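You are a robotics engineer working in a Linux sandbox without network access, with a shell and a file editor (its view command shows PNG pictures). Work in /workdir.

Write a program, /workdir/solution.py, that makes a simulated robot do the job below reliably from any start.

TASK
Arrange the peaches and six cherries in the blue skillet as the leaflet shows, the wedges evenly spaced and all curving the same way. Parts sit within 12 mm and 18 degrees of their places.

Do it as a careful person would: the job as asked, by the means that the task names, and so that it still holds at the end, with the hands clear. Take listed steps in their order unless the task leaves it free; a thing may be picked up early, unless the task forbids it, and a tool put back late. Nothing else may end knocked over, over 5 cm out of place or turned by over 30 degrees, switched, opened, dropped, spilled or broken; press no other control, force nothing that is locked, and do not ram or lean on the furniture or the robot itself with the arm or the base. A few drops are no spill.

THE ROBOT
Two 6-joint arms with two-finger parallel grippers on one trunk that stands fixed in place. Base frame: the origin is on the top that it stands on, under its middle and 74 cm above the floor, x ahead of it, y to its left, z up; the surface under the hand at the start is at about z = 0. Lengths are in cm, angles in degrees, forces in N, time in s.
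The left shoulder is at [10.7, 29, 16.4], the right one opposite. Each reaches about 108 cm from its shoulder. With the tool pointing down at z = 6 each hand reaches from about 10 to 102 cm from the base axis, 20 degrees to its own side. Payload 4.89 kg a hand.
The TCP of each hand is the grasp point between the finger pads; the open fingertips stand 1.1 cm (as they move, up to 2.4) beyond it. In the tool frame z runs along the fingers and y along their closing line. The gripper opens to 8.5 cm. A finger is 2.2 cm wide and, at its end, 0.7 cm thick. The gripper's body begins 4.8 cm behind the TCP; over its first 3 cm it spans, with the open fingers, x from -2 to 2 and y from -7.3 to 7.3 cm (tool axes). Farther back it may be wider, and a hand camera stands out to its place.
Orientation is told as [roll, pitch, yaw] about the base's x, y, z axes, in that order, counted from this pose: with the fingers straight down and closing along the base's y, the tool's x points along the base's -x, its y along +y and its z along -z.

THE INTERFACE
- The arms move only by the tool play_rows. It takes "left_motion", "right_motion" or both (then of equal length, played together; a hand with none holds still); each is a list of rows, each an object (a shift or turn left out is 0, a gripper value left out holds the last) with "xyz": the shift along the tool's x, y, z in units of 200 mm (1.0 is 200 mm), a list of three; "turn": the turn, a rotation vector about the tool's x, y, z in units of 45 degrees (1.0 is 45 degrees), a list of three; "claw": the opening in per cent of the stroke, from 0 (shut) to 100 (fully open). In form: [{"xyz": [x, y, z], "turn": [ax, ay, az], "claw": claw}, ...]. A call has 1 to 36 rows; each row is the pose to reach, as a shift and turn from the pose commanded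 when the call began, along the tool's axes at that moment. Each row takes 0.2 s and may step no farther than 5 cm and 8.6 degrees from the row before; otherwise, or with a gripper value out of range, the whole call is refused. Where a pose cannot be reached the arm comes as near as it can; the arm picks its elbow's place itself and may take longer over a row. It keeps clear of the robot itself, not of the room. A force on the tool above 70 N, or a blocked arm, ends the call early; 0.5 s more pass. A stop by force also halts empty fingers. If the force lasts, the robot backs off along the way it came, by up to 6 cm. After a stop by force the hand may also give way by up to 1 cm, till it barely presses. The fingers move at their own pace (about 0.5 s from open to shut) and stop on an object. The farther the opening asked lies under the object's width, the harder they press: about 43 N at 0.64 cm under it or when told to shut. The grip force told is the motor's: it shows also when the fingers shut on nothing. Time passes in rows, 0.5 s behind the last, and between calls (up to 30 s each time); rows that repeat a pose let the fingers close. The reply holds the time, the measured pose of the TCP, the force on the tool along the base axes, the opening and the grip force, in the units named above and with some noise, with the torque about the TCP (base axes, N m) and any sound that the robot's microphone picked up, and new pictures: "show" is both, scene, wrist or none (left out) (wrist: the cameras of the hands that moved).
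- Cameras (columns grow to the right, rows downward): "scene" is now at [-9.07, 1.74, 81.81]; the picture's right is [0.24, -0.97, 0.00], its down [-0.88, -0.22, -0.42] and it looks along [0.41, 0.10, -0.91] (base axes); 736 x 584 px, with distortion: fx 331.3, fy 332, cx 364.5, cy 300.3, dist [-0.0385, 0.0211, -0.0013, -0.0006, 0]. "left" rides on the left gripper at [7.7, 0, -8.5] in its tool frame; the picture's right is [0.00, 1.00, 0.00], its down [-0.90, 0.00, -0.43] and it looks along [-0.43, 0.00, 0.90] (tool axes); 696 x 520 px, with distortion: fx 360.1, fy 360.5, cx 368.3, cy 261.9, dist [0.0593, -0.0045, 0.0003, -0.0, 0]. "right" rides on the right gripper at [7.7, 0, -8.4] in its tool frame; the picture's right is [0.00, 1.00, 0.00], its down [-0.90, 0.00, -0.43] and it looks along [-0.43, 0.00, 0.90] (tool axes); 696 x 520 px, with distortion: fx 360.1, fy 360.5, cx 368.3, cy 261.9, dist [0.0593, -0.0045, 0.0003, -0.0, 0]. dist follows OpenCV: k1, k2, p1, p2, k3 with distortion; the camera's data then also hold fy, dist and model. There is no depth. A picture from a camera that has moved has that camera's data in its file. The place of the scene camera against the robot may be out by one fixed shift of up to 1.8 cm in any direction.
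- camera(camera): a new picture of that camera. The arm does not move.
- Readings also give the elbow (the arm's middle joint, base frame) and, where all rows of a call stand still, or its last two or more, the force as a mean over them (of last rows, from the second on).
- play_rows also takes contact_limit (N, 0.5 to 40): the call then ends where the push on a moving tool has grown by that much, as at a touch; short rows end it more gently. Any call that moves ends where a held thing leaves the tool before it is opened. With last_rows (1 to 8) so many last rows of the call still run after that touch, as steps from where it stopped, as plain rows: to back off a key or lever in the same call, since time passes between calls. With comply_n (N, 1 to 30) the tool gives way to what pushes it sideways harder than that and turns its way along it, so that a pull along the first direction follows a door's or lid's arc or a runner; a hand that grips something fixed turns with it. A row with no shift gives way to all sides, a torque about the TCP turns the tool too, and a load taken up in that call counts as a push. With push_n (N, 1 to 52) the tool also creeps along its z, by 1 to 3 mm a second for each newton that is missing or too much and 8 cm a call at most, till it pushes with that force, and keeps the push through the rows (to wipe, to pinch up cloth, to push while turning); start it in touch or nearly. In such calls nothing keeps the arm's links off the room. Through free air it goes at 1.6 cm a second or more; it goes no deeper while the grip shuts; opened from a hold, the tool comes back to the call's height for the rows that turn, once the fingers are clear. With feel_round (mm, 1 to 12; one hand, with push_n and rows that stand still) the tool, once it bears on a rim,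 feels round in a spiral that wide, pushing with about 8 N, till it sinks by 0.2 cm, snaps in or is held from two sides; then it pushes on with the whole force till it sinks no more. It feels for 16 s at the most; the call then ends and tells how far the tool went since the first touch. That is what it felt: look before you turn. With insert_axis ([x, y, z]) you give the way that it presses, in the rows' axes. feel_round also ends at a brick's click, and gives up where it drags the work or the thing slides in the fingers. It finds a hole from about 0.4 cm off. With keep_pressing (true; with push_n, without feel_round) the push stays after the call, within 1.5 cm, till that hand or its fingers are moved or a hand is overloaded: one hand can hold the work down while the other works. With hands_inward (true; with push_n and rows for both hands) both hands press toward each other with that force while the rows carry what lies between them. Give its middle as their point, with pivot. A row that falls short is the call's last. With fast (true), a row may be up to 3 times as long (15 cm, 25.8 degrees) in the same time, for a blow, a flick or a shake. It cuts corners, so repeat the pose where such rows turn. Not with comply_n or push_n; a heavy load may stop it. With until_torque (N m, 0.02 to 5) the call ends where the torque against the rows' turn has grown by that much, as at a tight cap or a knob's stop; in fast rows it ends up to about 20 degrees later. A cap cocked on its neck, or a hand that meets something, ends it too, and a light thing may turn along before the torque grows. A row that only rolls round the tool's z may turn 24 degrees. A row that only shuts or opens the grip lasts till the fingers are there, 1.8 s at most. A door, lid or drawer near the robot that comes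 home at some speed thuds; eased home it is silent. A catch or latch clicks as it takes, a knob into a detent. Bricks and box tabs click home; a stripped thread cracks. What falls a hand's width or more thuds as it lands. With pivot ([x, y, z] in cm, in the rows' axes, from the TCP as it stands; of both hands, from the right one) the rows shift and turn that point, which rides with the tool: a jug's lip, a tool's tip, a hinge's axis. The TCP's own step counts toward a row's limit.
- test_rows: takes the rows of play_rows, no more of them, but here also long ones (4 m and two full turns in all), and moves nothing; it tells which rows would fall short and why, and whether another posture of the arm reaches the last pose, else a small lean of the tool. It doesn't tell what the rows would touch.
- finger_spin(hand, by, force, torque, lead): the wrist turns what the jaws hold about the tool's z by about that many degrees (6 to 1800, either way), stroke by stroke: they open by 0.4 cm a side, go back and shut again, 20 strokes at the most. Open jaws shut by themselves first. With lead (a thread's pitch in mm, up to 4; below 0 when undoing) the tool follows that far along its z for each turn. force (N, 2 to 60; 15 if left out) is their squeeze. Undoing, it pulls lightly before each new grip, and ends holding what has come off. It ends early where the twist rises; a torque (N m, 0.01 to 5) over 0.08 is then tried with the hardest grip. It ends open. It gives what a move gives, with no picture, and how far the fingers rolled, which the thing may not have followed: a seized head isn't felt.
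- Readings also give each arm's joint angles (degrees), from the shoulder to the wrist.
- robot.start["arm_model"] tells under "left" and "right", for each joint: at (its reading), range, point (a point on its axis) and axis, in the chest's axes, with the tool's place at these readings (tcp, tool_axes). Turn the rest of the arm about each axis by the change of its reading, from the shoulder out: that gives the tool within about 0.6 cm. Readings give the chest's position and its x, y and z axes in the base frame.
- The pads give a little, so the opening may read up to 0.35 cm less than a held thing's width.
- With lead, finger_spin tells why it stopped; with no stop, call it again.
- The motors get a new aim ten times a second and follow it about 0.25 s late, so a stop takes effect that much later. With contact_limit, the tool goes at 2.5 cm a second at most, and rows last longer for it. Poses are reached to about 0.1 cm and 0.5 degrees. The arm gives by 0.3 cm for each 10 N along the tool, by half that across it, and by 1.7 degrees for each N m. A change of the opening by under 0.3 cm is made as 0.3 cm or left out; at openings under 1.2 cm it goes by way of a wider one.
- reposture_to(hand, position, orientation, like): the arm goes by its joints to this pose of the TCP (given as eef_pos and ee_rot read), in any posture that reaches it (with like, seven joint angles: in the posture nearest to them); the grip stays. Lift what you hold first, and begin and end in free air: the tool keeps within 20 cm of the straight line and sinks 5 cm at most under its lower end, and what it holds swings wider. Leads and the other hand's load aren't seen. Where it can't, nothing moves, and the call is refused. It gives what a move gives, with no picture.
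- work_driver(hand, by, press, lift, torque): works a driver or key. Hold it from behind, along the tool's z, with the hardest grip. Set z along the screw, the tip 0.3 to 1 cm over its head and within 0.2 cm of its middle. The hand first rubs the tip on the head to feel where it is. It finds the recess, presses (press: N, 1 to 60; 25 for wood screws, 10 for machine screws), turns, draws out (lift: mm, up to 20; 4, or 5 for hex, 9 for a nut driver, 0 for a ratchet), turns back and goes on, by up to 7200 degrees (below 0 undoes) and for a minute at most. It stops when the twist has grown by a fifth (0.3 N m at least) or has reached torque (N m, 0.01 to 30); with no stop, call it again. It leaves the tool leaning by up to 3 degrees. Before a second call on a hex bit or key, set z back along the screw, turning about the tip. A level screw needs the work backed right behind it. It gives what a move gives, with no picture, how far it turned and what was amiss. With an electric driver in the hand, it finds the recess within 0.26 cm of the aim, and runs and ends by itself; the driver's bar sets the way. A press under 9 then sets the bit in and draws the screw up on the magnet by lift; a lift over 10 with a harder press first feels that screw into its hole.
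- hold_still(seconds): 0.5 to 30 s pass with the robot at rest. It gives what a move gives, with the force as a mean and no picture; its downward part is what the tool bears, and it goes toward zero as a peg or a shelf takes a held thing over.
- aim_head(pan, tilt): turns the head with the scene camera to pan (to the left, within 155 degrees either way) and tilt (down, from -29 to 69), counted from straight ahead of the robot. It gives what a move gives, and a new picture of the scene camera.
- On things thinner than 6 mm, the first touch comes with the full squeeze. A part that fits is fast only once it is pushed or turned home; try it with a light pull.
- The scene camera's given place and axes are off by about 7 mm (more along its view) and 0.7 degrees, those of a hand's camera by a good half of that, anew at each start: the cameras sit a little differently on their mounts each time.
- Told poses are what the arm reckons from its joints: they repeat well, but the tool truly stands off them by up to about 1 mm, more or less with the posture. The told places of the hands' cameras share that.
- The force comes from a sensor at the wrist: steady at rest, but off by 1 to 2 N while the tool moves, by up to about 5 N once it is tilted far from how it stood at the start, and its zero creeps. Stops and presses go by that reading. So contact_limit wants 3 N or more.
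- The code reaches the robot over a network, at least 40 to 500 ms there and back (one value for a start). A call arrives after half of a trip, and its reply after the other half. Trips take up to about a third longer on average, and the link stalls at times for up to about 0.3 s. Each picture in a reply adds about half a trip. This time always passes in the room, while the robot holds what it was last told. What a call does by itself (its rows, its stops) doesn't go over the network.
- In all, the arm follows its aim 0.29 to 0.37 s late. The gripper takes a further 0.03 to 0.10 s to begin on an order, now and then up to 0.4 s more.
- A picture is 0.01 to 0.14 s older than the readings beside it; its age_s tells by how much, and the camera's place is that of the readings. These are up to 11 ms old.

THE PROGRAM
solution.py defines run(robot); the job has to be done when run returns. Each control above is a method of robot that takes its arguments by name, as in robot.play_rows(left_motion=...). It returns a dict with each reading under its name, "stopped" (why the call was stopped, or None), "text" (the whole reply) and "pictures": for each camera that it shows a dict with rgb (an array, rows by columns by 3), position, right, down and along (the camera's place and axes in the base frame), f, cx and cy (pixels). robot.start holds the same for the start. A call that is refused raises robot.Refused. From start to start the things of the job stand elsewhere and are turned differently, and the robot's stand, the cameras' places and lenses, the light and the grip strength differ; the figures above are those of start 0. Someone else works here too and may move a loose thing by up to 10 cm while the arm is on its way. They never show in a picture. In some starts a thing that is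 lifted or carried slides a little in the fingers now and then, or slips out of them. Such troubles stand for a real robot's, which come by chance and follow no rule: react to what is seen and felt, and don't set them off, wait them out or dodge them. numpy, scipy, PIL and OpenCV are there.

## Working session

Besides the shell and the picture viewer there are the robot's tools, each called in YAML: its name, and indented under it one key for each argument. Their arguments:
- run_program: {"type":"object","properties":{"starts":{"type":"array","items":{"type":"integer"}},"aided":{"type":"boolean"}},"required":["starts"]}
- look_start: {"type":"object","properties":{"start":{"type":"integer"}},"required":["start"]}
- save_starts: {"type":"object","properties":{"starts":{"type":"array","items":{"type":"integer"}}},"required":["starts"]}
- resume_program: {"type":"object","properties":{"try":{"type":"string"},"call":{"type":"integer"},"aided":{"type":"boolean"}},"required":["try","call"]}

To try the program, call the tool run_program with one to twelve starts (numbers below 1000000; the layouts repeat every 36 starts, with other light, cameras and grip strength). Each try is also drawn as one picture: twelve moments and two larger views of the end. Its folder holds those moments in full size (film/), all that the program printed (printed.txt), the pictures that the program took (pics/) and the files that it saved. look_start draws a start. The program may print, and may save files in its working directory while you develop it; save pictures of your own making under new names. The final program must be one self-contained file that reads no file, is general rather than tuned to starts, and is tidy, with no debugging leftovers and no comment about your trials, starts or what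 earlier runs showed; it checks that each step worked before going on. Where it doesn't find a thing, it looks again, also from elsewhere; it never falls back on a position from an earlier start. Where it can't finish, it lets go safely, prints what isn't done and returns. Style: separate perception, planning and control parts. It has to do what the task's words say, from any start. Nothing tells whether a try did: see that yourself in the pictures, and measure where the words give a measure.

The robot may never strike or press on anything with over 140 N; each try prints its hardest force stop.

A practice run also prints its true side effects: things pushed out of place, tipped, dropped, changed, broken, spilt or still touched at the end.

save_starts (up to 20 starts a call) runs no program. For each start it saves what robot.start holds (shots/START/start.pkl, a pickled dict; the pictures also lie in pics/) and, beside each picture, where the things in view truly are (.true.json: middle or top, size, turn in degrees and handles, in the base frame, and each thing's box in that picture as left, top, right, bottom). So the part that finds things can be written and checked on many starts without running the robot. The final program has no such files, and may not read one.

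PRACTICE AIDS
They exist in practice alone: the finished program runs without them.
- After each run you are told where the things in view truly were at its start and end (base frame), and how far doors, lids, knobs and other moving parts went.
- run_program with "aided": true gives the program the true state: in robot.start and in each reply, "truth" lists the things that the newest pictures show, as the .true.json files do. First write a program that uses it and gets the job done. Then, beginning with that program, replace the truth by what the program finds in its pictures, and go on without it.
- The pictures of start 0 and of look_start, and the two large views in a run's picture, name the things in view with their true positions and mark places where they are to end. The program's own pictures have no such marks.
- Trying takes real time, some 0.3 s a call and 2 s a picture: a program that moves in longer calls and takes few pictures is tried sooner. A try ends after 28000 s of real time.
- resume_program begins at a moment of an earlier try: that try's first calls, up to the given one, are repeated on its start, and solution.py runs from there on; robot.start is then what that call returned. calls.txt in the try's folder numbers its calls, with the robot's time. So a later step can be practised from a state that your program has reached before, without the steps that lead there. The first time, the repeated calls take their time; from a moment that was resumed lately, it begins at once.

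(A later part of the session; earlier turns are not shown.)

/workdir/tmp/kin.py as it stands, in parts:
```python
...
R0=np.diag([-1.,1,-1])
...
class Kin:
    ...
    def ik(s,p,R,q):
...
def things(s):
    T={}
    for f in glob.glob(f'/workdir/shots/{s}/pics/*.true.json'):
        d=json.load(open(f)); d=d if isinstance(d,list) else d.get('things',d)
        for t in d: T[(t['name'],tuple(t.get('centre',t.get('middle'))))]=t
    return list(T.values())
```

View /workdir/tmp/a.png

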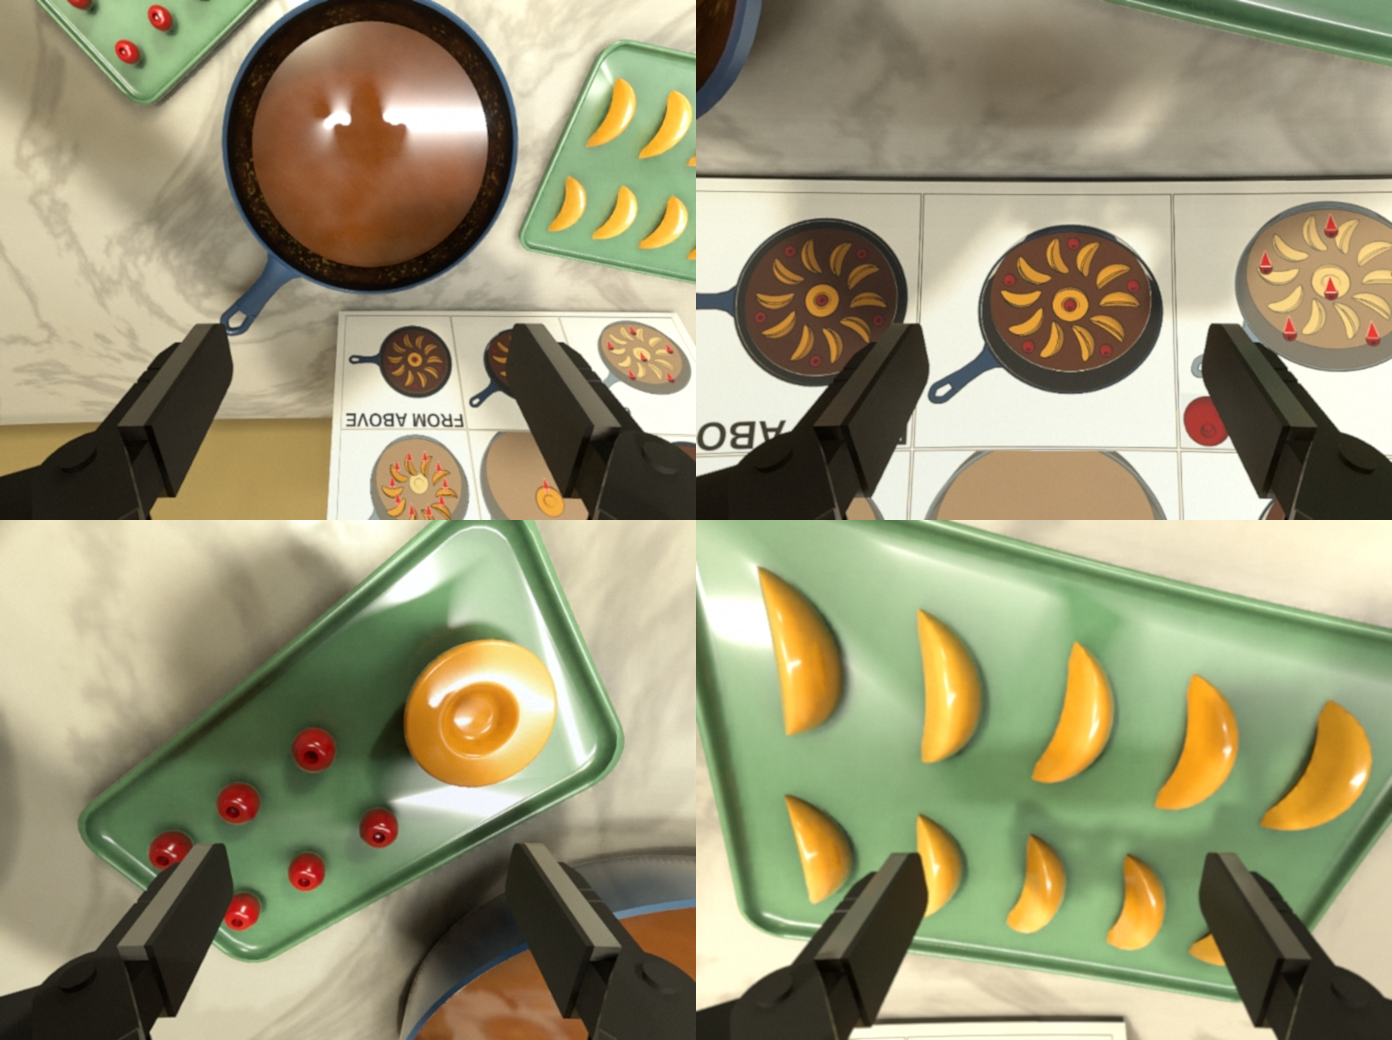

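```bash
cd /workdir && cat > tmp/reach2.py <<'E'
import sys; sys.path.insert(0,'tmp')
from kin import *
def rv(a,d): return Rot.from_rotvec(np.array(a,float)*d,degrees=True).as_matrix()
rows=[]
for s in range(36):
    st=pickle.load(open(f'shots/{s}/start.pkl','rb'))
    K=Kin(st,'left'); KR=Kin(st,'right')
    T=things(s); W={tuple(np.round(t['centre'][:2],0)):t for t in T if t['name']=='peach wedge'}.values()
    out=[]
    for t in sorted(W,key=lambda t:np.hypot(t['centre'][0]-6,t['centre'][1]-42)):
        c=np.array(t['centre']); y=t['yaw']
        def q4(K,phi,th,cc=c,yy=y):
            R=rv([0,0,1],yy)@rv([1,0,0],phi)@rv([0,1,0],th)@R0
            q=K.ik(np.array([cc[0],cc[1],1.2])-2.4*R[:,2],R,K.q0)
            return 999 if q is None else q[2]
        a=q4(K,-26,0)
        if a>156:
            need=next((th for th in range(0,50,5) if q4(K,0,th)<=156),99)
            need2=next((th for th in range(0,50,5) if q4(K,-26,th)<=156),99)
            out.append('(%.0f,%.0f y%.0f u%d l%d R%s)'%(c[0],c[1],y,need,need2,'+' if q4(KR,-26,0)<999 else '-'))
    print(s,len(W),' '.join(out))
E
python tmp/reach2.py
```

```text
0 10 
1 10 (30,37 y0 u5 l5 R-) (30,31 y-2 u5 l5 R+)
2 9 (25,38 y-5 u15 l10 R-) (24,32 y-16 u15 l10 R+) (23,27 y-6 u10 l15 R+) (22,22 y-9 u5 l15 R+)
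3 10 (28,24 y-9 u0 l5 R+) (26,19 y-12 u0 l5 R+)
4 10 (27,34 y-10 u10 l5 R+) (26,29 y-21 u5 l5 R+) (24,23 y-11 u5 l10 R+) (23,18 y-13 u0 l10 R+)
5 9 (28,39 y16 u10 l10 R-) (29,34 y6 u5 l10 R+) (30,29 y15 u0 l15 R+) (31,23 y13 u0 l10 R+)
6 10 (30,37 y0 u5 l5 R-) (29,31 y-11 u5 l5 R+) (29,26 y-1 u0 l10 R+) (28,20 y-3 u0 l5 R+)
7 9 (22,34 y16 u20 l25 R+) (23,29 y6 u15 l20 R+) (30,42 y6 u10 l5 R-) (31,36 y17 u5 l10 R-) (24,24 y15 u5 l25 R+) (32,31 y9 u0 l5 R+) (25,18 y13 u0 l20 R+) (33,26 y9 u0 l5 R+) (34,20 y17 u0 l5 R+)
8 10 (31,38 y3 u5 l5 R-) (31,32 y1 u0 l5 R+)
9 10 (30,39 y8 u5 l5 R-) (30,34 y13 u5 l10 R+) (31,28 y2 u0 l5 R+) (32,23 y12 u0 l10 R+) (33,18 y10 u0 l5 R+)
10 10 (24,36 y-11 u15 l10 R-) (23,31 y-21 u15 l10 R+) (22,26 y-12 u10 l15 R+) (20,20 y-14 u5 l15 R+)
11 10 (24,40 y-1 u15 l10 R-) (24,34 y3 u15 l15 R+) (24,29 y-7 u10 l15 R+) (24,23 y2 u5 l20 R+) (24,18 y0 u0 l15 R+)
12 10 (28,31 y-16 u5 l5 R+) (26,26 y-26 u5 l5 R+) (24,21 y-17 u0 l10 R+) (22,16 y-19 u0 l5 R+)
13 10 
14 10 (28,46 y19 u10 l5 R-) (29,41 y8 u10 l5 R-) (30,36 y18 u5 l10 R-) (32,30 y16 u0 l10 R+)
15 10 
16 10 (27,40 y9 u10 l10 R-) (28,35 y14 u10 l15 R+) (29,29 y3 u5 l10 R+) (30,24 y13 u0 l15 R+) (30,18 y10 u0 l10 R+)
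17 10 (27,27 y-11 u5 l10 R+) (25,21 y-13 u0 l10 R+)
18 9 (27,38 y-2 u10 l5 R-) (26,33 y-13 u10 l5 R+) (26,28 y-3 u5 l15 R+) (25,22 y-5 u0 l15 R+)
19 10 (21,38 y-17 u25 l15 R-) (19,33 y-19 u20 l20 R+) (28,30 y-15 u5 l5 R+)
20 10 (26,28 y-19 u5 l5 R+) (24,23 y-21 u5 l10 R+)
21 9 (22,37 y11 u20 l25 R-) (23,31 y1 u15 l20 R+) (23,26 y10 u10 l25 R+) (31,38 y12 u5 l5 R-) (32,32 y4 u0 l5 R+) (24,20 y8 u0 l20 R+) (32,27 y4 u0 l5 R+) (33,21 y12 u0 l5 R+)
22 10 (27,36 y-7 u10 l5 R-) (26,30 y-18 u10 l5 R+) (25,25 y-8 u5 l10 R+) (24,19 y-10 u0 l10 R+)
23 10 (24,38 y-12 u15 l10 R-) (23,32 y-14 u15 l15 R+)
24 10 (24,36 y-2 u15 l15 R-) (24,30 y2 u15 l20 R+) (23,25 y-8 u5 l15 R+) (23,19 y1 u0 l20 R+) (33,30 y3 u0 l5 R+) (23,14 y-1 u0 l15 R+)
25 10 (27,38 y-11 u10 l5 R-) (26,33 y-22 u10 l5 R+) (24,28 y-12 u10 l10 R+) (23,22 y-14 u5 l10 R+)
26 10 (31,35 y5 u5 l5 R-) (31,29 y10 u0 l10 R+) (32,24 y-1 u0 l5 R+) (32,18 y9 u0 l5 R+)
27 10 (27,45 y10 u10 l5 R-) (28,40 y15 u10 l10 R-) (29,34 y4 u5 l10 R+) (30,29 y14 u0 l15 R+) (31,24 y11 u0 l10 R+)
28 9 (23,33 y-19 u15 l10 R+) (21,28 y-21 u15 l15 R+)
29 10 (23,35 y-11 u15 l15 R+) (25,40 y-16 u15 l5 R-) (22,30 y-22 u15 l10 R+) (20,24 y-12 u10 l20 R+) (19,19 y-14 u5 l15 R+) (28,16 y-10 u0 l5 R+)
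30 8 (24,31 y7 u15 l20 R+) (25,25 y17 u5 l25 R+) (31,38 y19 u5 l10 R-) (33,33 y11 u0 l5 R+) (26,20 y15 u0 l20 R+) (34,28 y11 u0 l5 R+) (35,22 y19 u0 l5 R+)
31 10 (30,44 y15 u5 l5 R-) (31,39 y4 u5 l5 R-) (32,33 y14 u0 l10 R+) (33,28 y12 u0 l10 R+)
32 10 (23,30 y-21 u10 l10 R+) (21,25 y-23 u10 l10 R+)
33 10 (21,37 y21 u25 l30 R+) (23,32 y25 u20 l30 R+) (30,40 y15 u10 l10 R-) (25,26 y15 u10 l25 R+) (32,35 y26 u5 l15 R+) (27,21 y24 u0 l25 R+) (34,30 y18 u0 l10 R+) (35,25 y18 u0 l5 R+) (29,16 y22 u0 l20 R+) (37,20 y26 u0 l5 R+)
34 10 (20,34 y11 u25 l30 R+) (21,29 y15 u20 l30 R+) (29,36 y5 u10 l10 R-) (22,23 y5 u10 l25 R+) (30,30 y16 u0 l15 R+) (23,18 y14 u0 l25 R+) (31,25 y8 u0 l10 R+) (32,20 y8 u0 l5 R+) (24,12 y12 u0 l20 R+)
35 10 (23,41 y-6 u20 l10 R-) (23,35 y-1 u20 l20 R+) (22,30 y-12 u15 l15 R+) (22,24 y-2 u10 l20 R+) (21,19 y-4 u0 l20 R+) (30,18 y0 u0 l5 R+)
```

```bash
cd /workdir && cat dev/e12.py; for d in runs/015_*; do echo $d; cut -c1-260 $d/printed.txt | head -14; done; python -c "
import pickle
s=pickle.load(open('shots/0/start.pkl','rb')); print(s['arm_model']['left']['range']); print(s['arm_model']['left']['point']); print(s.keys())"
```

```text
def run(robot):
    rng=np.random.default_rng(int(robot.start['left_eef_pos'][0]*100))
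    L = Arm(robot,'left')
    L.move(L.p+[0,0,8],free=True,gap=0); shut=L.grip; L.move([36,28,22],free=True,gap=3.0); r=robot.camera(camera='scene'); r=L.shot('x')
    T=robot.start['truth']+r['truth']; W=[]
    for t in T:
        if t['name']=='peach wedge' and all(np.linalg.norm(np.subtract(t['centre'],w['centre']))>1 for w in W) and np.hypot(t['centre'][0]-6,t['centre'][1]-42)>27: W.append(t)
    D=[]
    for t in W:
        c=np.array(t['centre']); y=t['yaw']
        for k in range(10):
            phi=float(rng.choice([-22,-25,-28])); h=0.15; g=float(rng.uniform(1.20,1.42))+(phi+25)*0.015
            off=rng.normal(0,0.1); yy=y+rng.normal(0,2); 
            rpy=(phi,0,yy); R=rot_of(rpy); ey=np.array([-math.sin(math.radians(yy)),math.cos(math.radians(yy)),0])
            ex=np.array([ey[1],-ey[0],0])*rng.normal(0,0.1)
            def tcp(g):
                mid = np.array([c[0],c[1],0])+ey*(0.3+off)+ex
                mid[2] = 0.5+h+(g/2+0.7)*abs(math.sin(math.radians(phi)))
                return mid - R[:,2]*tip(g)
            L.move(tcp(3.0)+[0,0,2.6],rpy,gap=3.0,free=True)
            if k==0: L.shot('x')
            p=tcp(1.55)
            L.play([(tcp(3)+[0,0,1],R),(tcp(3),R),(tcp(3),R,2.3),(tcp(2.3),R,2.3),(tcp(1.9),R,1.9),(p,R,1.9),(p,R,1.9)])
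            r=L.play([(p,R,g)]); a=[L.gap,L.grip,L.F[2],float(L.p[2]-p[2])]
            r=L.play([(p+[0,0,0.5],R),(p+[0,0,1.5],R),(p+[0,0,2.5],R),(p+[0,0,2.5],R)]); b=[L.gap,L.grip]+near(r,c)[1][2:]
            if r['stopped']: L.play([(p+[0,0,1],R,2.6)]*2)
            else: L.play([(p+[0,0,1],R),(p+[0,0,0.1],R),(p+[0,0,0.1],R),(p+[0,0,0.1],R,2.6)])
            r=L.play([(tcp(2.6)+[0,0,0.2],R,2.6),(tcp(2.6)+[0,0,1],R),(tcp(2.6)+[0,0,2.6],R)])
            n=near(r,c)
            D.append([shut,phi,g,off,k]+a+b+[n[-1]])
            if n[-1]<24 or n[-1]>26 or np.linalg.norm(np.subtract(n[1],t['centre']))>1.2: break
            c=np.array(n[1]); y=n[3]
    json.dump(D,open('D.json','w'))
    D=np.array(D); print('RES shut',shut,'n',len(D),'dent',(D[:,-1]<24).sum(),'not lifted',(D[:,-2]<2.5).sum())
runs/015_start0
RES shut 34.8 n 43 dent 5 not lifted 5
runs/015_start13
RES shut 21.5 n 69 dent 0 not lifted 1
runs/015_start15
RES shut 22.2 n 41 dent 1 not lifted 9
runs/015_start26
RES shut 27.5 n 57 dent 1 not lifted 10
[[-170.0, 170.0], [-95.0, 112.0], [0.0, 0.0], [2.0, 164.0], [-66.0, 273.0], [-170.0, 170.0], [-175.0, 175.0]]
[[6.0, 42.0, 0.0], [10.68, 29.02, 0.0], [10.68, 29.02, 0.0], [6.01, 41.26, 42.5], [41.94, 54.2, 33.66], [46.24, 42.25, 33.66], [55.67, 45.66, 23.68]]
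dict_keys(['stopped', 'text', 'time', 'left_eef_pos', 'left_ee_rot', 'left_wrist_force', 'left_wrist_torque', 'left_finger_gap', 'left_gripper_force', 'left_joint angles', 'left_elbow', 'right_eef_pos', 'right_ee_rot', 'right_wrist_force', 'right_wrist_torque', 'right_finger_gap', 'right_gripper_force', 'right_joint angles', 'right_elbow', 'chest position', 'chest axes', 'head pan, tilt', 'pictures', 'arm_model'])
```

```bash
cd /workdir && cat > tmp/p15.py <<'E'
import json,glob,numpy as np
import matplotlib; matplotlib.use('Agg'); import matplotlib.pyplot as plt
fig,ax=plt.subplots(2,3,figsize=(15,8))
for j,phi in enumerate((-22,-25,-28)):
  for f,col in zip(sorted(glob.glob('runs/015_*/D.json')),'rgbk'):
    D=np.array(json.load(open(f))); D=D[D[:,1]==phi]
    dent=D[:,-1]<24; nl=D[:,-2]<2.5
    ax[0,j].scatter(D[:,2],np.minimum(D[:,6],14),c=col,s=12); ax[0,j].scatter(D[dent,2],np.minimum(D[dent,6],14),c=col,marker='s',s=70); ax[0,j].scatter(D[nl,2],np.minimum(D[nl,6],14),c=col,marker='x',s=70)
    ax[1,j].scatter(D[:,5],np.minimum(D[:,6],14),c=col,s=12); ax[1,j].scatter(D[dent,5],np.minimum(D[dent,6],14),c=col,marker='s',s=70); ax[1,j].scatter(D[nl,5],np.minimum(D[nl,6],14),c=col,marker='x',s=70)
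  ax[0,j].set_title('phi %d F vs asked'%phi); ax[1,j].set_title('F vs reading'); ax[0,j].grid(); ax[1,j].grid()
plt.tight_layout(); plt.savefig('tmp/a.png',dpi=70)
E
python tmp/p15.py
```

```text
Traceback (most recent call last):
  File "/workdir/tmp/p15.py", line 2, in <module>
    import matplotlib; matplotlib.use('Agg'); import matplotlib.pyplot as plt
    ^^^^^^^^^^^^^^^^^
ModuleNotFoundError: No module named 'matplotlib'
```

View /workdir/tmp/a.png

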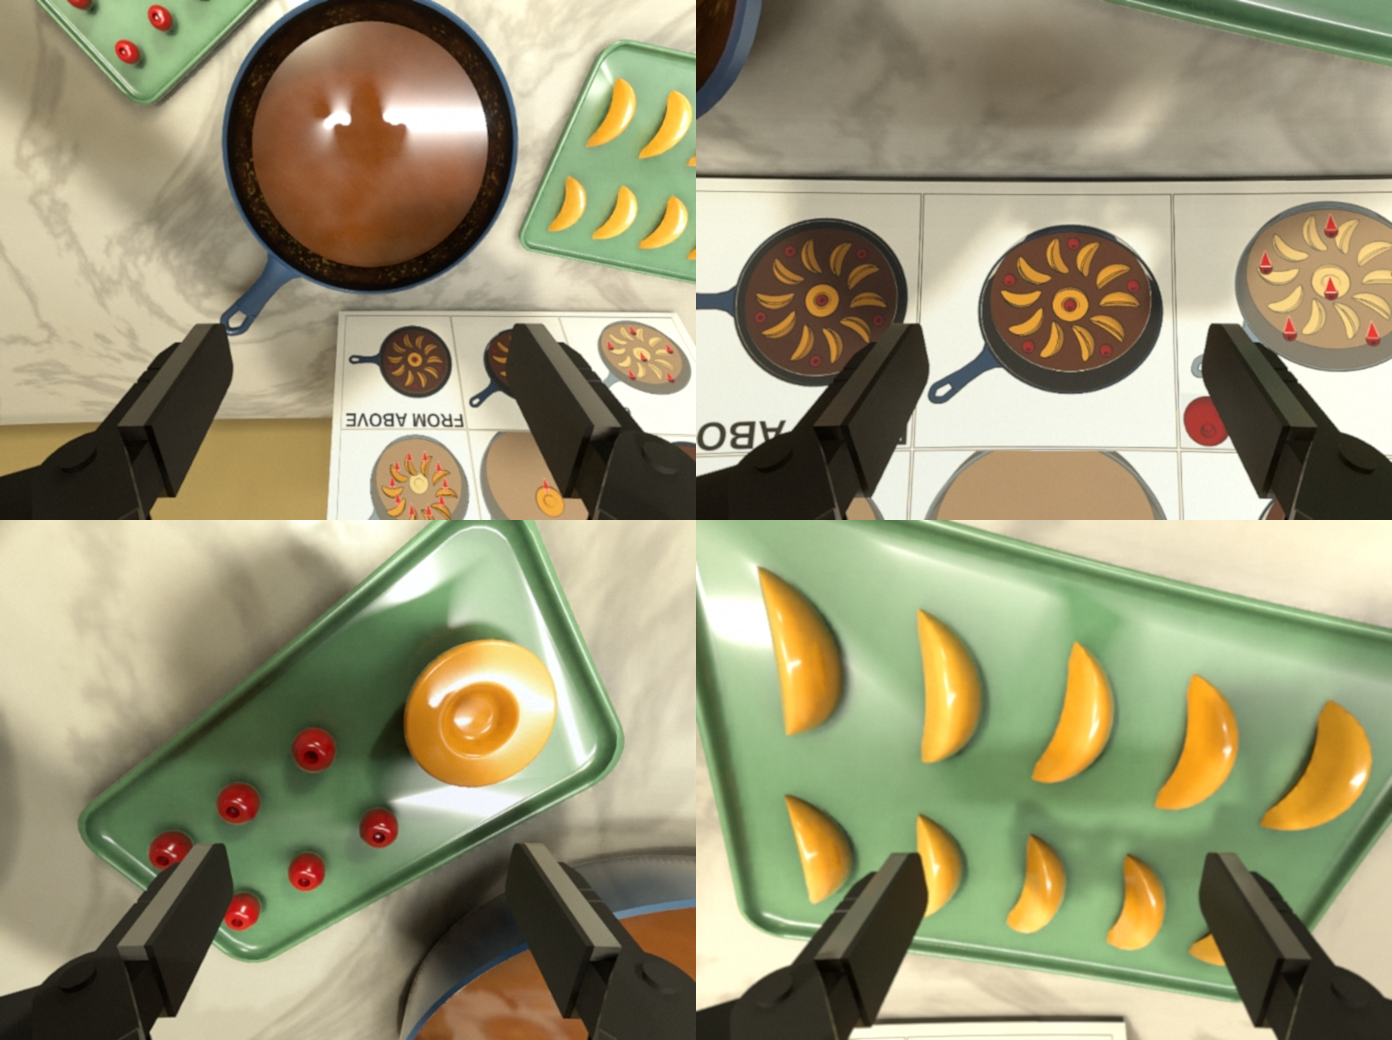

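```bash
cd /workdir && cat > tmp/p15.py <<'E'
import json,glob,numpy as np
for phi in (-25,-28):
  for f in sorted(glob.glob('runs/015_*/D.json')):
    D=np.array(json.load(open(f))); D=D[D[:,1]==phi]; D=D[np.argsort(D[:,2])]
    print(phi,f[14:16],' '.join('%.2f:%.2f/%.0f%s%s'%(d[2],d[5],d[6],'D' if d[-1]<24 else '','x' if d[-2]<2.5 else '') for d in D))
E
python tmp/p15.py
```

```text
-25 0/ 1.22:1.49/13 1.23:1.49/11 1.23:1.45/6 1.23:1.49/10 1.23:1.49/11 1.25:1.52/9 1.29:1.45/8 1.34:1.55/10 1.37:1.35/0Dx 1.38:1.55/7 1.38:1.49/5 1.41:1.35/0Dx
-25 13 1.21:1.53/8 1.24:1.55/7 1.24:1.53/7 1.25:1.55/7 1.25:1.55/6 1.27:1.55/6 1.28:1.53/7 1.30:1.60/6 1.30:1.55/7 1.32:1.55/6 1.33:1.55/4 1.33:1.60/5 1.34:1.55/5 1.34:1.60/4 1.34:1.55/4 1.36:1.55/3 1.37:1.60/4 1.39:1.60/4 1.39:1.55/5 1.39:1.55/3 1.40:1.55/4 1.40:1.60/4 1.41:1.60/3 1.42:1.55/4
-25 15 1.20:1.52/11 1.21:1.52/10 1.24:1.57/9 1.27:1.52/6 1.30:1.52/8 1.30:1.57/8 1.34:1.57/4 1.35:1.52/6 1.36:1.52/6 1.37:1.52/6 1.38:1.57/5 1.38:1.52/4 1.39:1.57/3 1.41:1.36/0Dx
-25 26 1.20:1.20/0x 1.20:1.52/10 1.20:1.56/9 1.21:1.52/10 1.21:1.20/0x 1.22:1.52/7D 1.23:1.56/9 1.24:1.52/8 1.24:1.20/0x 1.27:1.48/5 1.29:1.28/0x 1.30:1.56/6 1.31:1.52/6 1.35:1.56/4 1.37:1.56/4 1.37:1.52/4 1.37:1.56/6 1.41:1.56/3
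-28 0/ 1.17:1.45/11 1.19:1.45/8 1.20:1.39/10 1.26:1.45/6 1.29:1.45/4 1.29:1.49/6 1.30:1.45/5 1.31:1.49/6 1.32:1.29/0Dx 1.32:1.49/5 1.35:1.52/5 1.36:1.52/6
-28 13 1.16:1.53/10 1.17:1.53/8 1.19:1.48/7 1.19:1.53/8 1.21:1.53/8 1.22:1.53/6 1.22:1.48/6 1.23:1.53/6 1.24:1.53/7 1.28:1.53/4 1.28:1.53/6 1.30:1.55/4 1.30:1.53/5 1.32:1.53/4 1.33:1.53/4 1.33:1.55/4 1.33:1.48/3 1.33:1.53/4 1.33:1.53/5 1.36:1.53/6 1.37:1.55/5
-28 15 1.19:1.44/8 1.19:1.52/9 1.20:1.47/8 1.20:1.47/8 1.21:1.47/8 1.22:1.47/9 1.23:1.47/8 1.24:1.52/8 1.27:1.44/5 1.30:1.47/4 1.30:1.47/4 1.36:1.47/3 1.37:1.52/3
-28 26 1.16:1.52/10 1.17:1.48/8 1.17:1.48/8 1.21:1.48/8 1.21:1.52/7 1.22:1.20/0x 1.23:1.20/0x 1.24:1.52/8 1.24:1.48/6 1.24:1.44/6 1.25:1.44/5 1.26:1.52/6 1.27:1.56/7 1.28:1.56/6 1.29:1.52/6 1.31:1.52/6 1.33:1.52/5 1.33:1.56/6 1.35:1.60/7
```

```bash
cd /workdir && python -c "
import json,numpy as np
np.set_printoptions(suppress=True,precision=2,linewidth=200)
D=np.array(json.load(open('runs/015_start26/D.json')))
print('shut,phi,g,off,k,gap,grip,Fz,zerr,gap2,grip2,z,tilt')
for i,d in enumerate(D):
    if d[-1]<24 or d[-2]<2.5: print(i,d[1:])
"
```

```text
shut,phi,g,off,k,gap,grip,Fz,zerr,gap2,grip2,z,tilt
0 [-25.     1.24   0.05   0.     1.2    0.     0.5    3.68   1.2    0.1    1.1   25.  ]
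1 [-22.     1.39  -0.03   1.     1.4    0.     0.2    1.86   1.4    0.     1.1   25.  ]
2 [-25.     1.29  -0.17   2.     1.28   0.     0.3    2.94   1.28   0.1    1.1   25.  ]
3 [-22.     1.31  -0.21   3.     1.28   0.1    0.3    1.5    1.28   0.     1.1   25.  ]
4 [-22.     1.28   0.12   4.     1.28   0.1    0.8    1.76   1.28   0.     1.1   25.  ]
5 [-22.     1.28   0.03   5.     1.28   0.1    0.1    2.     1.28   0.     1.1   25.  ]
6 [-25.     1.21  -0.02   6.     1.2    0.    -0.1    2.04   1.2    0.     1.1   25.  ]
7 [-25.     1.2    0.18   7.     1.2    0.1   -0.5    2.2    1.2    0.     1.1   25.  ]
8 [-28.     1.23   0.1    8.     1.2    0.    -0.2    2.09   1.2    0.1    1.1   25.  ]
9 [-28.     1.22   0.09   9.     1.2    0.     0.5    1.28   1.2    0.1    1.1   25.  ]
10 [-25.     1.22   0.08   0.     1.52   6.8   25.4   -0.24   1.52   8.     2.9   22.  ]
```

```bash
cd /workdir && cat > tmp/sz.py <<'E'
import sys; sys.path.insert(0,'tmp')
from kin import *
from collections import Counter
C=Counter()
for s in range(36):
    for t in things(s): C[(t['name'],tuple(t['size']),t['centre'][2])]+=1
for k,v in sorted(C.items()): print(k,v)
for s in range(0,36,3):
    T=things(s); print(s,[(t['name'][:7],t['centre'][:2],t['yaw']) for t in {t['name']:t for t in T}.values() if any(w in t['name'] for w in('skillet','leaf','recipe','dish','tray'))])
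print([t for t in things(0) if 'skillet' in t['name']][:1])
E
python tmp/sz.py
```

```text
('blue skillet', (39.5, 27.4, 5.9), 3.0) 1
('candied cherry', (1.9, 1.9, 1.7), 1.3) 186
('peach cake leaflet', (42.0, 19.3, 26.5), 13.3) 1
('peach half', (5.6, 5.6, 2.3), 1.7) 36
('peach wedge', (6.2, 2.6, 2.1), 1.1) 352
0 []
3 []
6 []
9 []
12 []
15 []
18 []
21 []
24 []
27 []
30 [('blue sk', [39.2, -6.9], -42.0)]
33 []
[]
```

```bash
mkdir -p /workdir/src && cd /workdir && cat > src/10_geometry.py <<'E'
"""Lay a peach half, ten peach wedges and six cherries in the skillet as the leaflet shows.

Lengths are in cm, angles in degrees, forces in N, places in the robot's base frame.
The parts of this file are: geometry, perception, planning, control and the job itself.
"""
import math
from dataclasses import dataclass, field, replace

import cv2
import numpy as np
from scipy.optimize import least_squares, linear_sum_assignment, minimize
from scipy.spatial.transform import Rotation

# ======================================================================================
# Geometry
# ======================================================================================

X_AXIS, Y_AXIS, UP = np.eye(3)
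TOOL_DOWN = np.diag([-1.0, 1.0, -1.0])


def turn(axis, degrees):
    """The rotation about a unit axis."""
    x, y, z = axis
    cross = np.array([[0, -z, y], [z, 0, -x], [-y, x, 0]])
    angle = math.radians(degrees)
    return np.eye(3) + math.sin(angle) * cross + (1 - math.cos(angle)) * cross @ cross


def heading(degrees):
    """The level unit vector at this bearing."""
    return np.array([math.cos(math.radians(degrees)), math.sin(math.radians(degrees)), 0.0])


def bearing(vector):
    return math.degrees(math.atan2(vector[1], vector[0]))


def wrap(degrees):
    return (degrees + 180) % 360 - 180


def apart(a, b):
    """The level distance between two points."""
    return math.hypot(a[0] - b[0], a[1] - b[1])


def tipping(back):
    """The least rotation that brings the vertical onto the unit vector `back`."""
    axis = np.cross(UP, back)
    sine = np.linalg.norm(axis)
    return np.eye(3) if sine < 1e-9 else turn(axis / sine, math.degrees(math.atan2(sine, back[2])))


@dataclass
class Pose:
    """A place of the TCP and the tool's axes (the columns of R)."""
    p: np.ndarray
    R: np.ndarray

    def shifted(self, shift):
        return Pose(self.p + shift, self.R)

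    def raised(self, height):
        return self.shifted(UP * height)

    def to_base(self, points):
        return self.p + np.asarray(points) @ self.R.T

    @property
    def back(self):
        """The direction from the fingertips to the wrist."""
        return -self.R[:, 2]

    @property
    def spin(self):
        """The yaw that the tool would have if it were stood upright."""
        return bearing(tipping(self.back).T @ -self.R[:, 0])


def tool_axes(spin, tilt=0.0, toward=0.0):
    """The tool spun about the vertical, then tilted with its wrist toward a bearing."""
    return turn(heading(toward + 90), tilt) @ turn(UP, spin) @ TOOL_DOWN


E
cat > dev/core.py <<'E'
def fingertip(gap):
    return 2.4 - 5.715 * (1 - math.sqrt(1 - ((gap / 2 - 0.5) / 5.715) ** 2))


class Kinematics:
    def __init__(self, model, chest):
        moving = [i for i, (low, high) in enumerate(model['range']) if high > low]
        self.moving = moving
        self.zero = np.array(model['at'])[moving]
        self.range = np.array(model['range'])[moving]
        self.points = np.array(model['point'])[moving] + chest
        axes = np.array(model['axis'])[moving]
        self.axes = axes / np.linalg.norm(axes, axis=1)[:, None]
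        self.tool = Pose(np.array(model['tcp']) + chest, np.array(model['tool_axes']).T)
        self.base = self.points[0] * [1, 1, 0]

    def forward(self, joints):
        R, shift, points, axes = np.eye(3), np.zeros(3), [], []
        for point, axis, angle in zip(self.points, self.axes, joints - self.zero):
            point, axis = R @ point + shift, R @ axis
            points.append(point)
            axes.append(axis)
            step = turn(axis, angle)
            R, shift = step @ R, step @ (shift - point) + point
        return Pose(R @ self.tool.p + shift, R @ self.tool.R), np.array(points), np.array(axes)

    def solve(self, pose):
        joints = self.zero.copy()
        joints[0] += wrap(bearing(pose.p - self.base) - bearing(self.tool.p - self.base)) * self.axes[0, 2]
        for _ in range(30):
            now, points, axes = self.forward(joints)
            error = np.r_[pose.p - now.p, 30 * (now.back - pose.back)]
            if np.linalg.norm(error) < 0.05:
                roll = pose.R[:, 0] @ now.R[:, :2]
                joints[-1] = wrap(joints[-1] + bearing(roll) * np.sign(axes[-1] @ now.R[:, 2]))
                return joints
            jacobian = np.vstack([np.cross(axes, now.p - points).T, 30 * np.cross(axes, -now.back).T])[:, :-1]
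            step = np.degrees(np.linalg.solve(jacobian.T @ jacobian + np.eye(5), jacobian.T @ error))
            joints[:-1] += step * min(1, 30 / np.abs(step).max())
        return None

    def between(self, a, b):
        qa, qb = self.solve(a), self.solve(b)
        expected = (qb[0] - qa[0]) * self.axes[0, 2] + (qb[-1] - qa[-1]) * np.sign(self.axes[-1, 2])
        spin = expected + wrap(b.spin - a.spin - expected)
        count = max(1, math.ceil(abs(spin) / 40))
        poses = []
        for t in np.arange(1, count + 1) / count:
            back = a.back + (b.back - a.back) * t
            poses.append(Pose(a.p + (b.p - a.p) * t, tipping(back / np.linalg.norm(back)) @ tool_axes(a.spin + spin * t)))
        return poses


class Hand:
    def __init__(self, robot, side):
        self.robot, self.side = robot, side
        self.kin = Kinematics(robot.start['arm_model'][side], np.array(robot.start['chest position']))
        self.read(robot.start)

    def read(self, r):
        s = self.side; self.r = r
        self.pose = Pose(np.array(r[s+'_eef_pos'], float), Rotation.from_euler('xyz', r[s+'_ee_rot'], degrees=True).as_matrix() @ TOOL_DOWN)
        self.gap, self.grip, self.force = r[s+'_finger_gap'], r[s+'_gripper_force'], np.array(r[s+'_wrist_force'])
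        self.q = r[s+'_joint angles']; self.stopped = r['stopped']
        return r

    def row(self, pose, gap=None):
        R = self.pose.R
        row = {'xyz': (R.T @ (pose.p - self.pose.p) / 20).tolist(), 'turn': (Rotation.from_matrix(R.T @ pose.R).as_rotvec(degrees=True) / 45).tolist()}
        if gap is not None: row['claw'] = gap / 8.5 * 100
        return row

    def go(self, *way, step=4.5, gap=None, **kw):
        rows = []; a = self.pose
        for w in way:
            b, g = w if isinstance(w, tuple) else (w, gap)
            v = Rotation.from_matrix(a.R.T @ b.R).as_rotvec(degrees=True)
            n = max(1, math.ceil(np.linalg.norm(b.p - a.p) / step), math.ceil(np.linalg.norm(v) / 8))
            rows += [(Pose(a.p + (b.p - a.p) * k / n, a.R @ Rotation.from_rotvec(v * k / n, degrees=True).as_matrix()), g) for k in range(1, n + 1)]
            a = b
        for i in range(0, len(rows), 36):
            r = self.read(self.robot.play_rows(**{self.side + '_motion': [self.row(*x) for x in rows[i:i + 36]]}, **kw))
            if r['stopped']: break
        return r

    def route(self, b, z):
        a = self.pose
        a2, b2 = a.raised(max(0, z - a.p[2])), b.raised(max(0, z - b.p[2]))
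        return [a2] + self.kin.between(a2, b2) + [b]

    def test(self, way):
        t = self.robot.test_rows(**{self.side + '_motion': [self.row(w) for w in way]})['text']
        return 'fall short' not in t, t

    def claw(self, g):
        return self.read(self.robot.play_rows(**{self.side + '_motion': [{'claw': g / 8.5 * 100}]}))

    def shot(self):
        return self.robot.camera(camera=self.side)

import json, pickle
np.set_printoptions(precision=2, suppress=True, linewidth=200)
def near(r, p, name=''):
    return min([t for t in r['truth'] if name in t['name']], key=lambda t: apart(t['centre'], p))
def tipped(R, gap, xy, z):
    c = np.array([[x, y*(gap/2+0.7), fingertip(gap)] for x in (-1.1,1.1) for y in (-1,1)]) @ R.T
    m = R[:,2]*fingertip(gap)
    return Pose(np.array([xy[0]-m[0], xy[1]-m[1], z-c[:,2].min()]), R)
E
cat > dev/e17.py <<'E'
def run(robot):
    L, A = Hand(robot,'left'), Hand(robot,'right')
    A.go(A.pose.raised(8), Pose(np.array([38,-57,33.]), tool_axes(0)))
    L.go(L.pose.raised(8), gap=0); print('shut', L.grip)
    L.go(*L.route(Pose(np.array([38,28,20.]), tool_axes(150)), 20)); T = L.shot()['truth']
    W = sorted([t for t in T if t['name']=='peach wedge'], key=lambda t: -apart(t['centre'], L.kin.base))
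    for i,t in enumerate(W):
        c = np.array(t['centre']); Z = turn(UP, t['yaw']); mode = i%2; length = (2.0,2.8,3.4)[i%3]
        half = (0.7,1.1)[mode]
        s = c + Z@[-2.0,-1.18-half-0.5,0]; e = s + Z@[0,0.5+length,0]
        found = None
        for tilt in (0,10,20,30,38):
            for flip in (0,180):
                R = tool_axes(t['yaw']+90*mode+flip, tilt, t['yaw'])
                a, b = tipped(R,0,s,0.75), tipped(R,0,e,0.75)
                qs = [L.kin.solve(x) for x in (a,b)]
                if any(q is None or q[2]>156 or abs(q[5])>168 for q in qs): continue
                ok, txt = L.test(L.route(a,9)+[b])
                if ok: found = (tilt,flip); break
                else: print('  no',tilt,flip,txt[:150])
            if found: break
        if not found: print('none', c); continue
        L.go(*L.route(a.raised(3),9)); L.shot()
        L.go(a, step=0.5, contact_limit=3); st = L.stopped
        L.go(b, step=0.4, contact_limit=4); st2 = L.stopped
        r = L.go(b.shifted(Z@[0,-0.4,0]), b.shifted(Z@[0,-0.4,4])); n = near(r,c,'wedge')
        print('push',c[:2],'mode',mode,'L',length,found,'d',Z.T@(np.array(n['centre'])-c),'dyaw',n['yaw']-t['yaw'],'tilt',n['tilt'],bool(st),bool(st2))
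    L.go(*L.route(Pose(np.array([38,28,20.]), tool_axes(150)), 20)); L.shot()
    L.go(*L.route(Pose(np.array([38,57,33.]), tool_axes(0)), 20))
    A.go(*A.route(Pose(np.array([28,-22,22.]), tool_axes(180)), 20), gap=0); print('shut', A.grip); T = A.shot()['truth']
    C=[t for t in T if t['name']=='candied cherry']; H=[t for t in T if t['name']=='peach half'][0]
    for t,w,h,asks in [(H,5.6,1.3,(5.1,5.0,4.9,4.8,4.7))]+[(c,1.9,0.4,o) for c,o in zip(C,((1.5,1.45,1.4),(1.35,1.3,1.25),(1.2,1.1,1.0),(0.9,0.7),(0.4,),(0,)))]:
        c=np.array(t['centre']); out=[]; found=None
        for tilt in (0,10,20,30,38):
            for d in (0,180,40,220,-40,140):
                b0=bearing(c-A.kin.base)+d; R=tool_axes(b0,tilt,b0 if d<100 else b0-180)
                a=tipped(R,w,c,0.5+h); q=A.kin.solve(a)
                if q is None or q[2]>156 or abs(q[5])>168: continue
                if A.test(A.route(a,10))[0]: found=(tilt,d); break
            if found: break
        if not found: print('none',c); continue
        for g in asks:
            a=tipped(R,w,c,0.5+(h if tilt==0 else 0.15))
            a=a.shifted(-R[:,2]*((c[2]-a.to_base([0,0,fingertip(w)])[2])/R[2,2])*[-1,-1,0]) if tilt else a
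            A.go(*A.route(a.raised(3),8),gap=w+1.0); A.shot()
            A.go(a,step=0.7); A.claw(w+0.2); A.claw(g); s='%.2f:%.2f/%.1f'%(g,A.gap,A.grip)
            r=A.go(a.raised(3),step=1); n=near(r,c); s+=' up %.2f/%.1f z%.1f t%d'%(A.gap,A.grip,n['centre'][2],n['tilt'])
            A.go(a.raised(0.05),step=1); A.claw(w+0.8); r=A.go(a.raised(4)); n=near(r,c); c=np.array(n['centre'])
            out.append(s+' end %s t%d'%(n['size'],n['tilt']))
        print(t['name'][-6:],found,' | '.join(out))
E
cat src/10_geometry.py dev/core.py dev/e17.py > solution.py && python - <<'E'
import pickle,time,sys
sys.path.insert(0,'/workdir')
from solution import *
st=pickle.load(open('/workdir/shots/0/start.pkl','rb'))
for side in('left','right'):
    K=Kinematics(st['arm_model'][side],np.array(st['chest position']))
    t=time.time()
    for sp in (0,90,170,-120):
        P=Pose(np.array([35,0,5.]),tool_axes(sp,25,40)); q=K.solve(P); F=K.forward(q)[0]; print(side,q,np.abs(F.R-P.R).max(),F.p,P.spin)
    print(time.time()-t,K.axes[0],K.axes[-1])
E
```

```text
left [ 28.68  17.06 119.43 126.87  66.82  26.7 ] 3.103131254822422e-05 [34.99  0.01  5.  ] -5.117414693310568e-16
left [ 28.68  17.06 119.43 126.87  66.82 116.7 ] 3.2318660764862894e-05 [34.99  0.    5.01] 90.0
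left [  28.68   17.06  119.43  126.87   66.82 -163.3 ] 3.0748809177416625e-05 [34.99 -0.    5.01] 170.0
left [ 28.68  17.06 119.43 126.87  66.82 -93.3 ] 3.3589635378028504e-05 [34.99 -0.    5.01] -119.99999999999999
0.004018068313598633 [ 0.  0. -1.] [-0. -0.  1.]
right [ 40.13  26.4  100.09 101.49  89.95  40.12] 1.1751167215023894e-05 [35. -0.  5.] -5.117414693310568e-16
right [ 40.13  26.4  100.09 101.49  89.95 -49.88] 1.1751167215023894e-05 [35.    0.01  5.  ] 90.0
right [  40.13   26.4   100.09  101.49   89.95 -129.88] 1.327042358351127e-05 [34.99  0.01  5.  ] 170.0
right [ 40.13  26.4  100.09 101.49  89.95 160.12] 1.5496931648206758e-05 [34.98  0.    5.  ] -119.99999999999999
0.0030198097229003906 [0. 0. 1.] [ 0. -0. -1.]
```

run_program:
  starts: [34]
  aided: true

```text
start 34: the program ran to its end; ended at 330 s after 229 calls; force stops 0; side effects: pw wedge broken; pw half broken; pw cherry broken; pw cherry broken; pw wedge is still touched; picture: runs/020_start34/film.png
truly, at the start (base frame, cm): peach wedge middle [20.0, 34.2, 1.1], turned 11.0 degrees; peach wedge middle [21.0, 28.8, 1.1], turned 15.0 degrees; peach wedge middle [22.0, 23.4, 1.1], turned 5.0 degrees; peach wedge middle [23.0, 18.0, 1.1], turned 14.0 degrees; peach wedge middle [24.0, 12.5, 1.1], turned 12.0 degrees; peach wedge middle [29.0, 35.9, 1.1], turned 5.0 degrees; peach wedge middle [30.1, 30.4, 1.1], turned 16.0 degrees; peach wedge middle [31.1, 25.0, 1.1], turned 8.0 degrees; peach wedge middle [32.1, 19.6, 1.1], turned 8.0 degrees; peach wedge middle [33.1, 14.2, 1.1], turned 16.0 degrees; peach half middle [21.9, -29.4, 1.7], turned -86.0 degrees; candied cherry middle [19.9, -35.7, 1.3], turned -86.0 degrees; candied cherry middle [24.6, -35.4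, 1.3], turned 64.0 degrees; candied cherry middle [24.9, -39.8, 1.3], turned 114.0 degrees; candied cherry middle [25.2, -44.2, 1.3], turned 164.0 degrees; peach cake leaflet middle [59.9, 14.6, 13.3], turned -89.0 degrees
truly, at the end (base frame, cm): peach wedge middle [19.9, 35.0, 1.1], turned 8.0 degrees; peach wedge middle [20.2, 32.5, 0.9], turned 12.0 degrees; peach wedge middle [21.9, 24.2, 1.1], turned 7.0 degrees; peach wedge middle [22.4, 20.4, 1.1], turned 9.0 degrees; peach wedge middle [23.9, 13.6, 1.1], turned 2.0 degrees; peach wedge middle [29.2, 37.0, 1.1], turned -1.0 degrees; peach wedge middle [29.7, 32.4, 1.1], turned 9.0 degrees; peach wedge middle [31.0, 25.5, 1.1], turned 12.0 degrees; peach wedge middle [31.9, 23.2, 1.0], turned 3.0 degrees; peach wedge middle [32.8, 15.6, 1.1], turned 17.0 degrees; peach half middle [21.7, -29.6, 1.7], turned -95.0 degrees; candied cherry middle [19.9, -35.7, 1.3], turned -88.0 degrees; candied cherry middle [19.9, -40.1, 1.3], turned -36.0 degrees; candied cherry middle [20.2, -44.6, 1.3], turned 13.0 degrees; candied cherry middle [24.6, -35.3, 1.3], turned 63.0 degrees; candied cherry middle [24.7, -39.8, 1.3], turned 118.0 degrees
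shut 28.9
push [33.1 14.2] mode 0 L 2.0 (0, 0) d [-0.07  1.58  0.  ] dyaw 0.0 tilt 25 False True
push [24.  12.5] mode 1 L 2.8 (0, 0) d [0.13 1.1  0.  ] dyaw -11.0 tilt 25 True True
push [32.1 19.6] mode 0 L 3.4 (0, 0) d [-0.01  2.83  0.  ] dyaw -6.0 tilt 25 False False
push [31.1 25. ] mode 1 L 2.0 (0, 0) d [-0.04  0.41  0.  ] dyaw 4.0 tilt 25 True True
push [23. 18.] mode 0 L 2.8 (0, 0) d [-0.03  2.38  0.  ] dyaw -5.0 tilt 25 False True
push [30.1 30.4] mode 1 L 3.4 (10, 0) d [0.11 1.84 0.  ] dyaw -7.0 tilt 25 False True
push [22.  23.4] mode 0 L 2.0 (10, 0) d [-0.04  0.71  0.  ] dyaw 2.0 tilt 25 True True
push [29.  35.9] mode 1 L 2.8 (10, 0) d [0.29 0.98 0.  ] dyaw -6.0 tilt 25 True True
  no 30 0 left hand would fall short: row 6 (row 6: the arm would meet the robot's body; short by 1.1 cm and 0.0 degrees; no clear posture reaches the last pose
push [21.  28.8] mode 0 L 3.4 (38, 0) d [0.15 2.86 0.  ] dyaw -4.0 tilt 25 False True
push [20.  34.2] mode 1 L 2.0 (30, 0) d [0.04 0.71 0.  ] dyaw -3.0 tilt 25 True True
shut 29.4
h half (20, 0) 5.10:5.18/5.5 up 5.18/5.3 z4.6 t0 end [5.6, 5.6, 2.3] t0 | 5.00:5.11/6.9 up 5.11/7.3 z4.6 t0 end [5.6, 5.6, 2.3] t0 | 4.90:4.75/0.1 up 4.93/0.8 z1.7 t0 end [5.6, 5.6, 2.3] t0 | 4.80:4.90/1.6 up 4.90/1.6 z4.6 t0 end [5.6, 5.6, 2.3] t0 | 4.70:4.75/4.1 up 4.75/3.4 z4.5 t1 end [5.6, 5.6, 2.3] t0
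cherry (30, 0) 1.50:1.66/4.0 up 1.66/3.8 z4.4 t0 end [1.9, 1.9, 1.7] t0 | 1.45:1.66/6.3 up 1.66/6.6 z4.2 t0 end [1.9, 1.9, 1.7] t0 | 1.40:1.66/7.3 up 1.66/7.3 z4.3 t0 end [1.9, 1.9, 1.7] t0
cherry (30, 0) 1.35:1.69/13.0 up 1.69/12.9 z4.5 t0 end [1.9, 1.9, 1.7] t0 | 1.30:1.66/14.1 up 1.66/13.5 z4.5 t0 end [1.9, 1.9, 1.7] t0 | 1.25:1.58/14.4 up 1.58/14.7 z4.4 t0 end [1.9, 1.9, 1.7] t0
cherry (30, 0) 1.20:1.51/15.2 up 1.51/15.6 z4.4 t0 end [1.9, 1.9, 1.7] t0 | 1.10:1.44/16.2 up 1.44/16.1 z4.3 t0 end [1.9, 1.9, 1.7] t0 | 1.00:1.40/19.5 up 1.40/20.2 z4.4 t0 end [1.9, 1.9, 1.7] t0
cherry (20, 0) 0.90:1.37/19.0 up 1.37/18.9 z4.3 t0 end [1.9, 1.9, 1.7] t0 | 0.70:1.22/24.1 up 1.22/24.0 z4.3 t0 end [1.9, 1.9, 1.7] t0
cherry (20, 0) 0.40:1.15/24.7 up 1.15/24.6 z4.4 t0 end [1.9, 1.9, 1.7] t0
```

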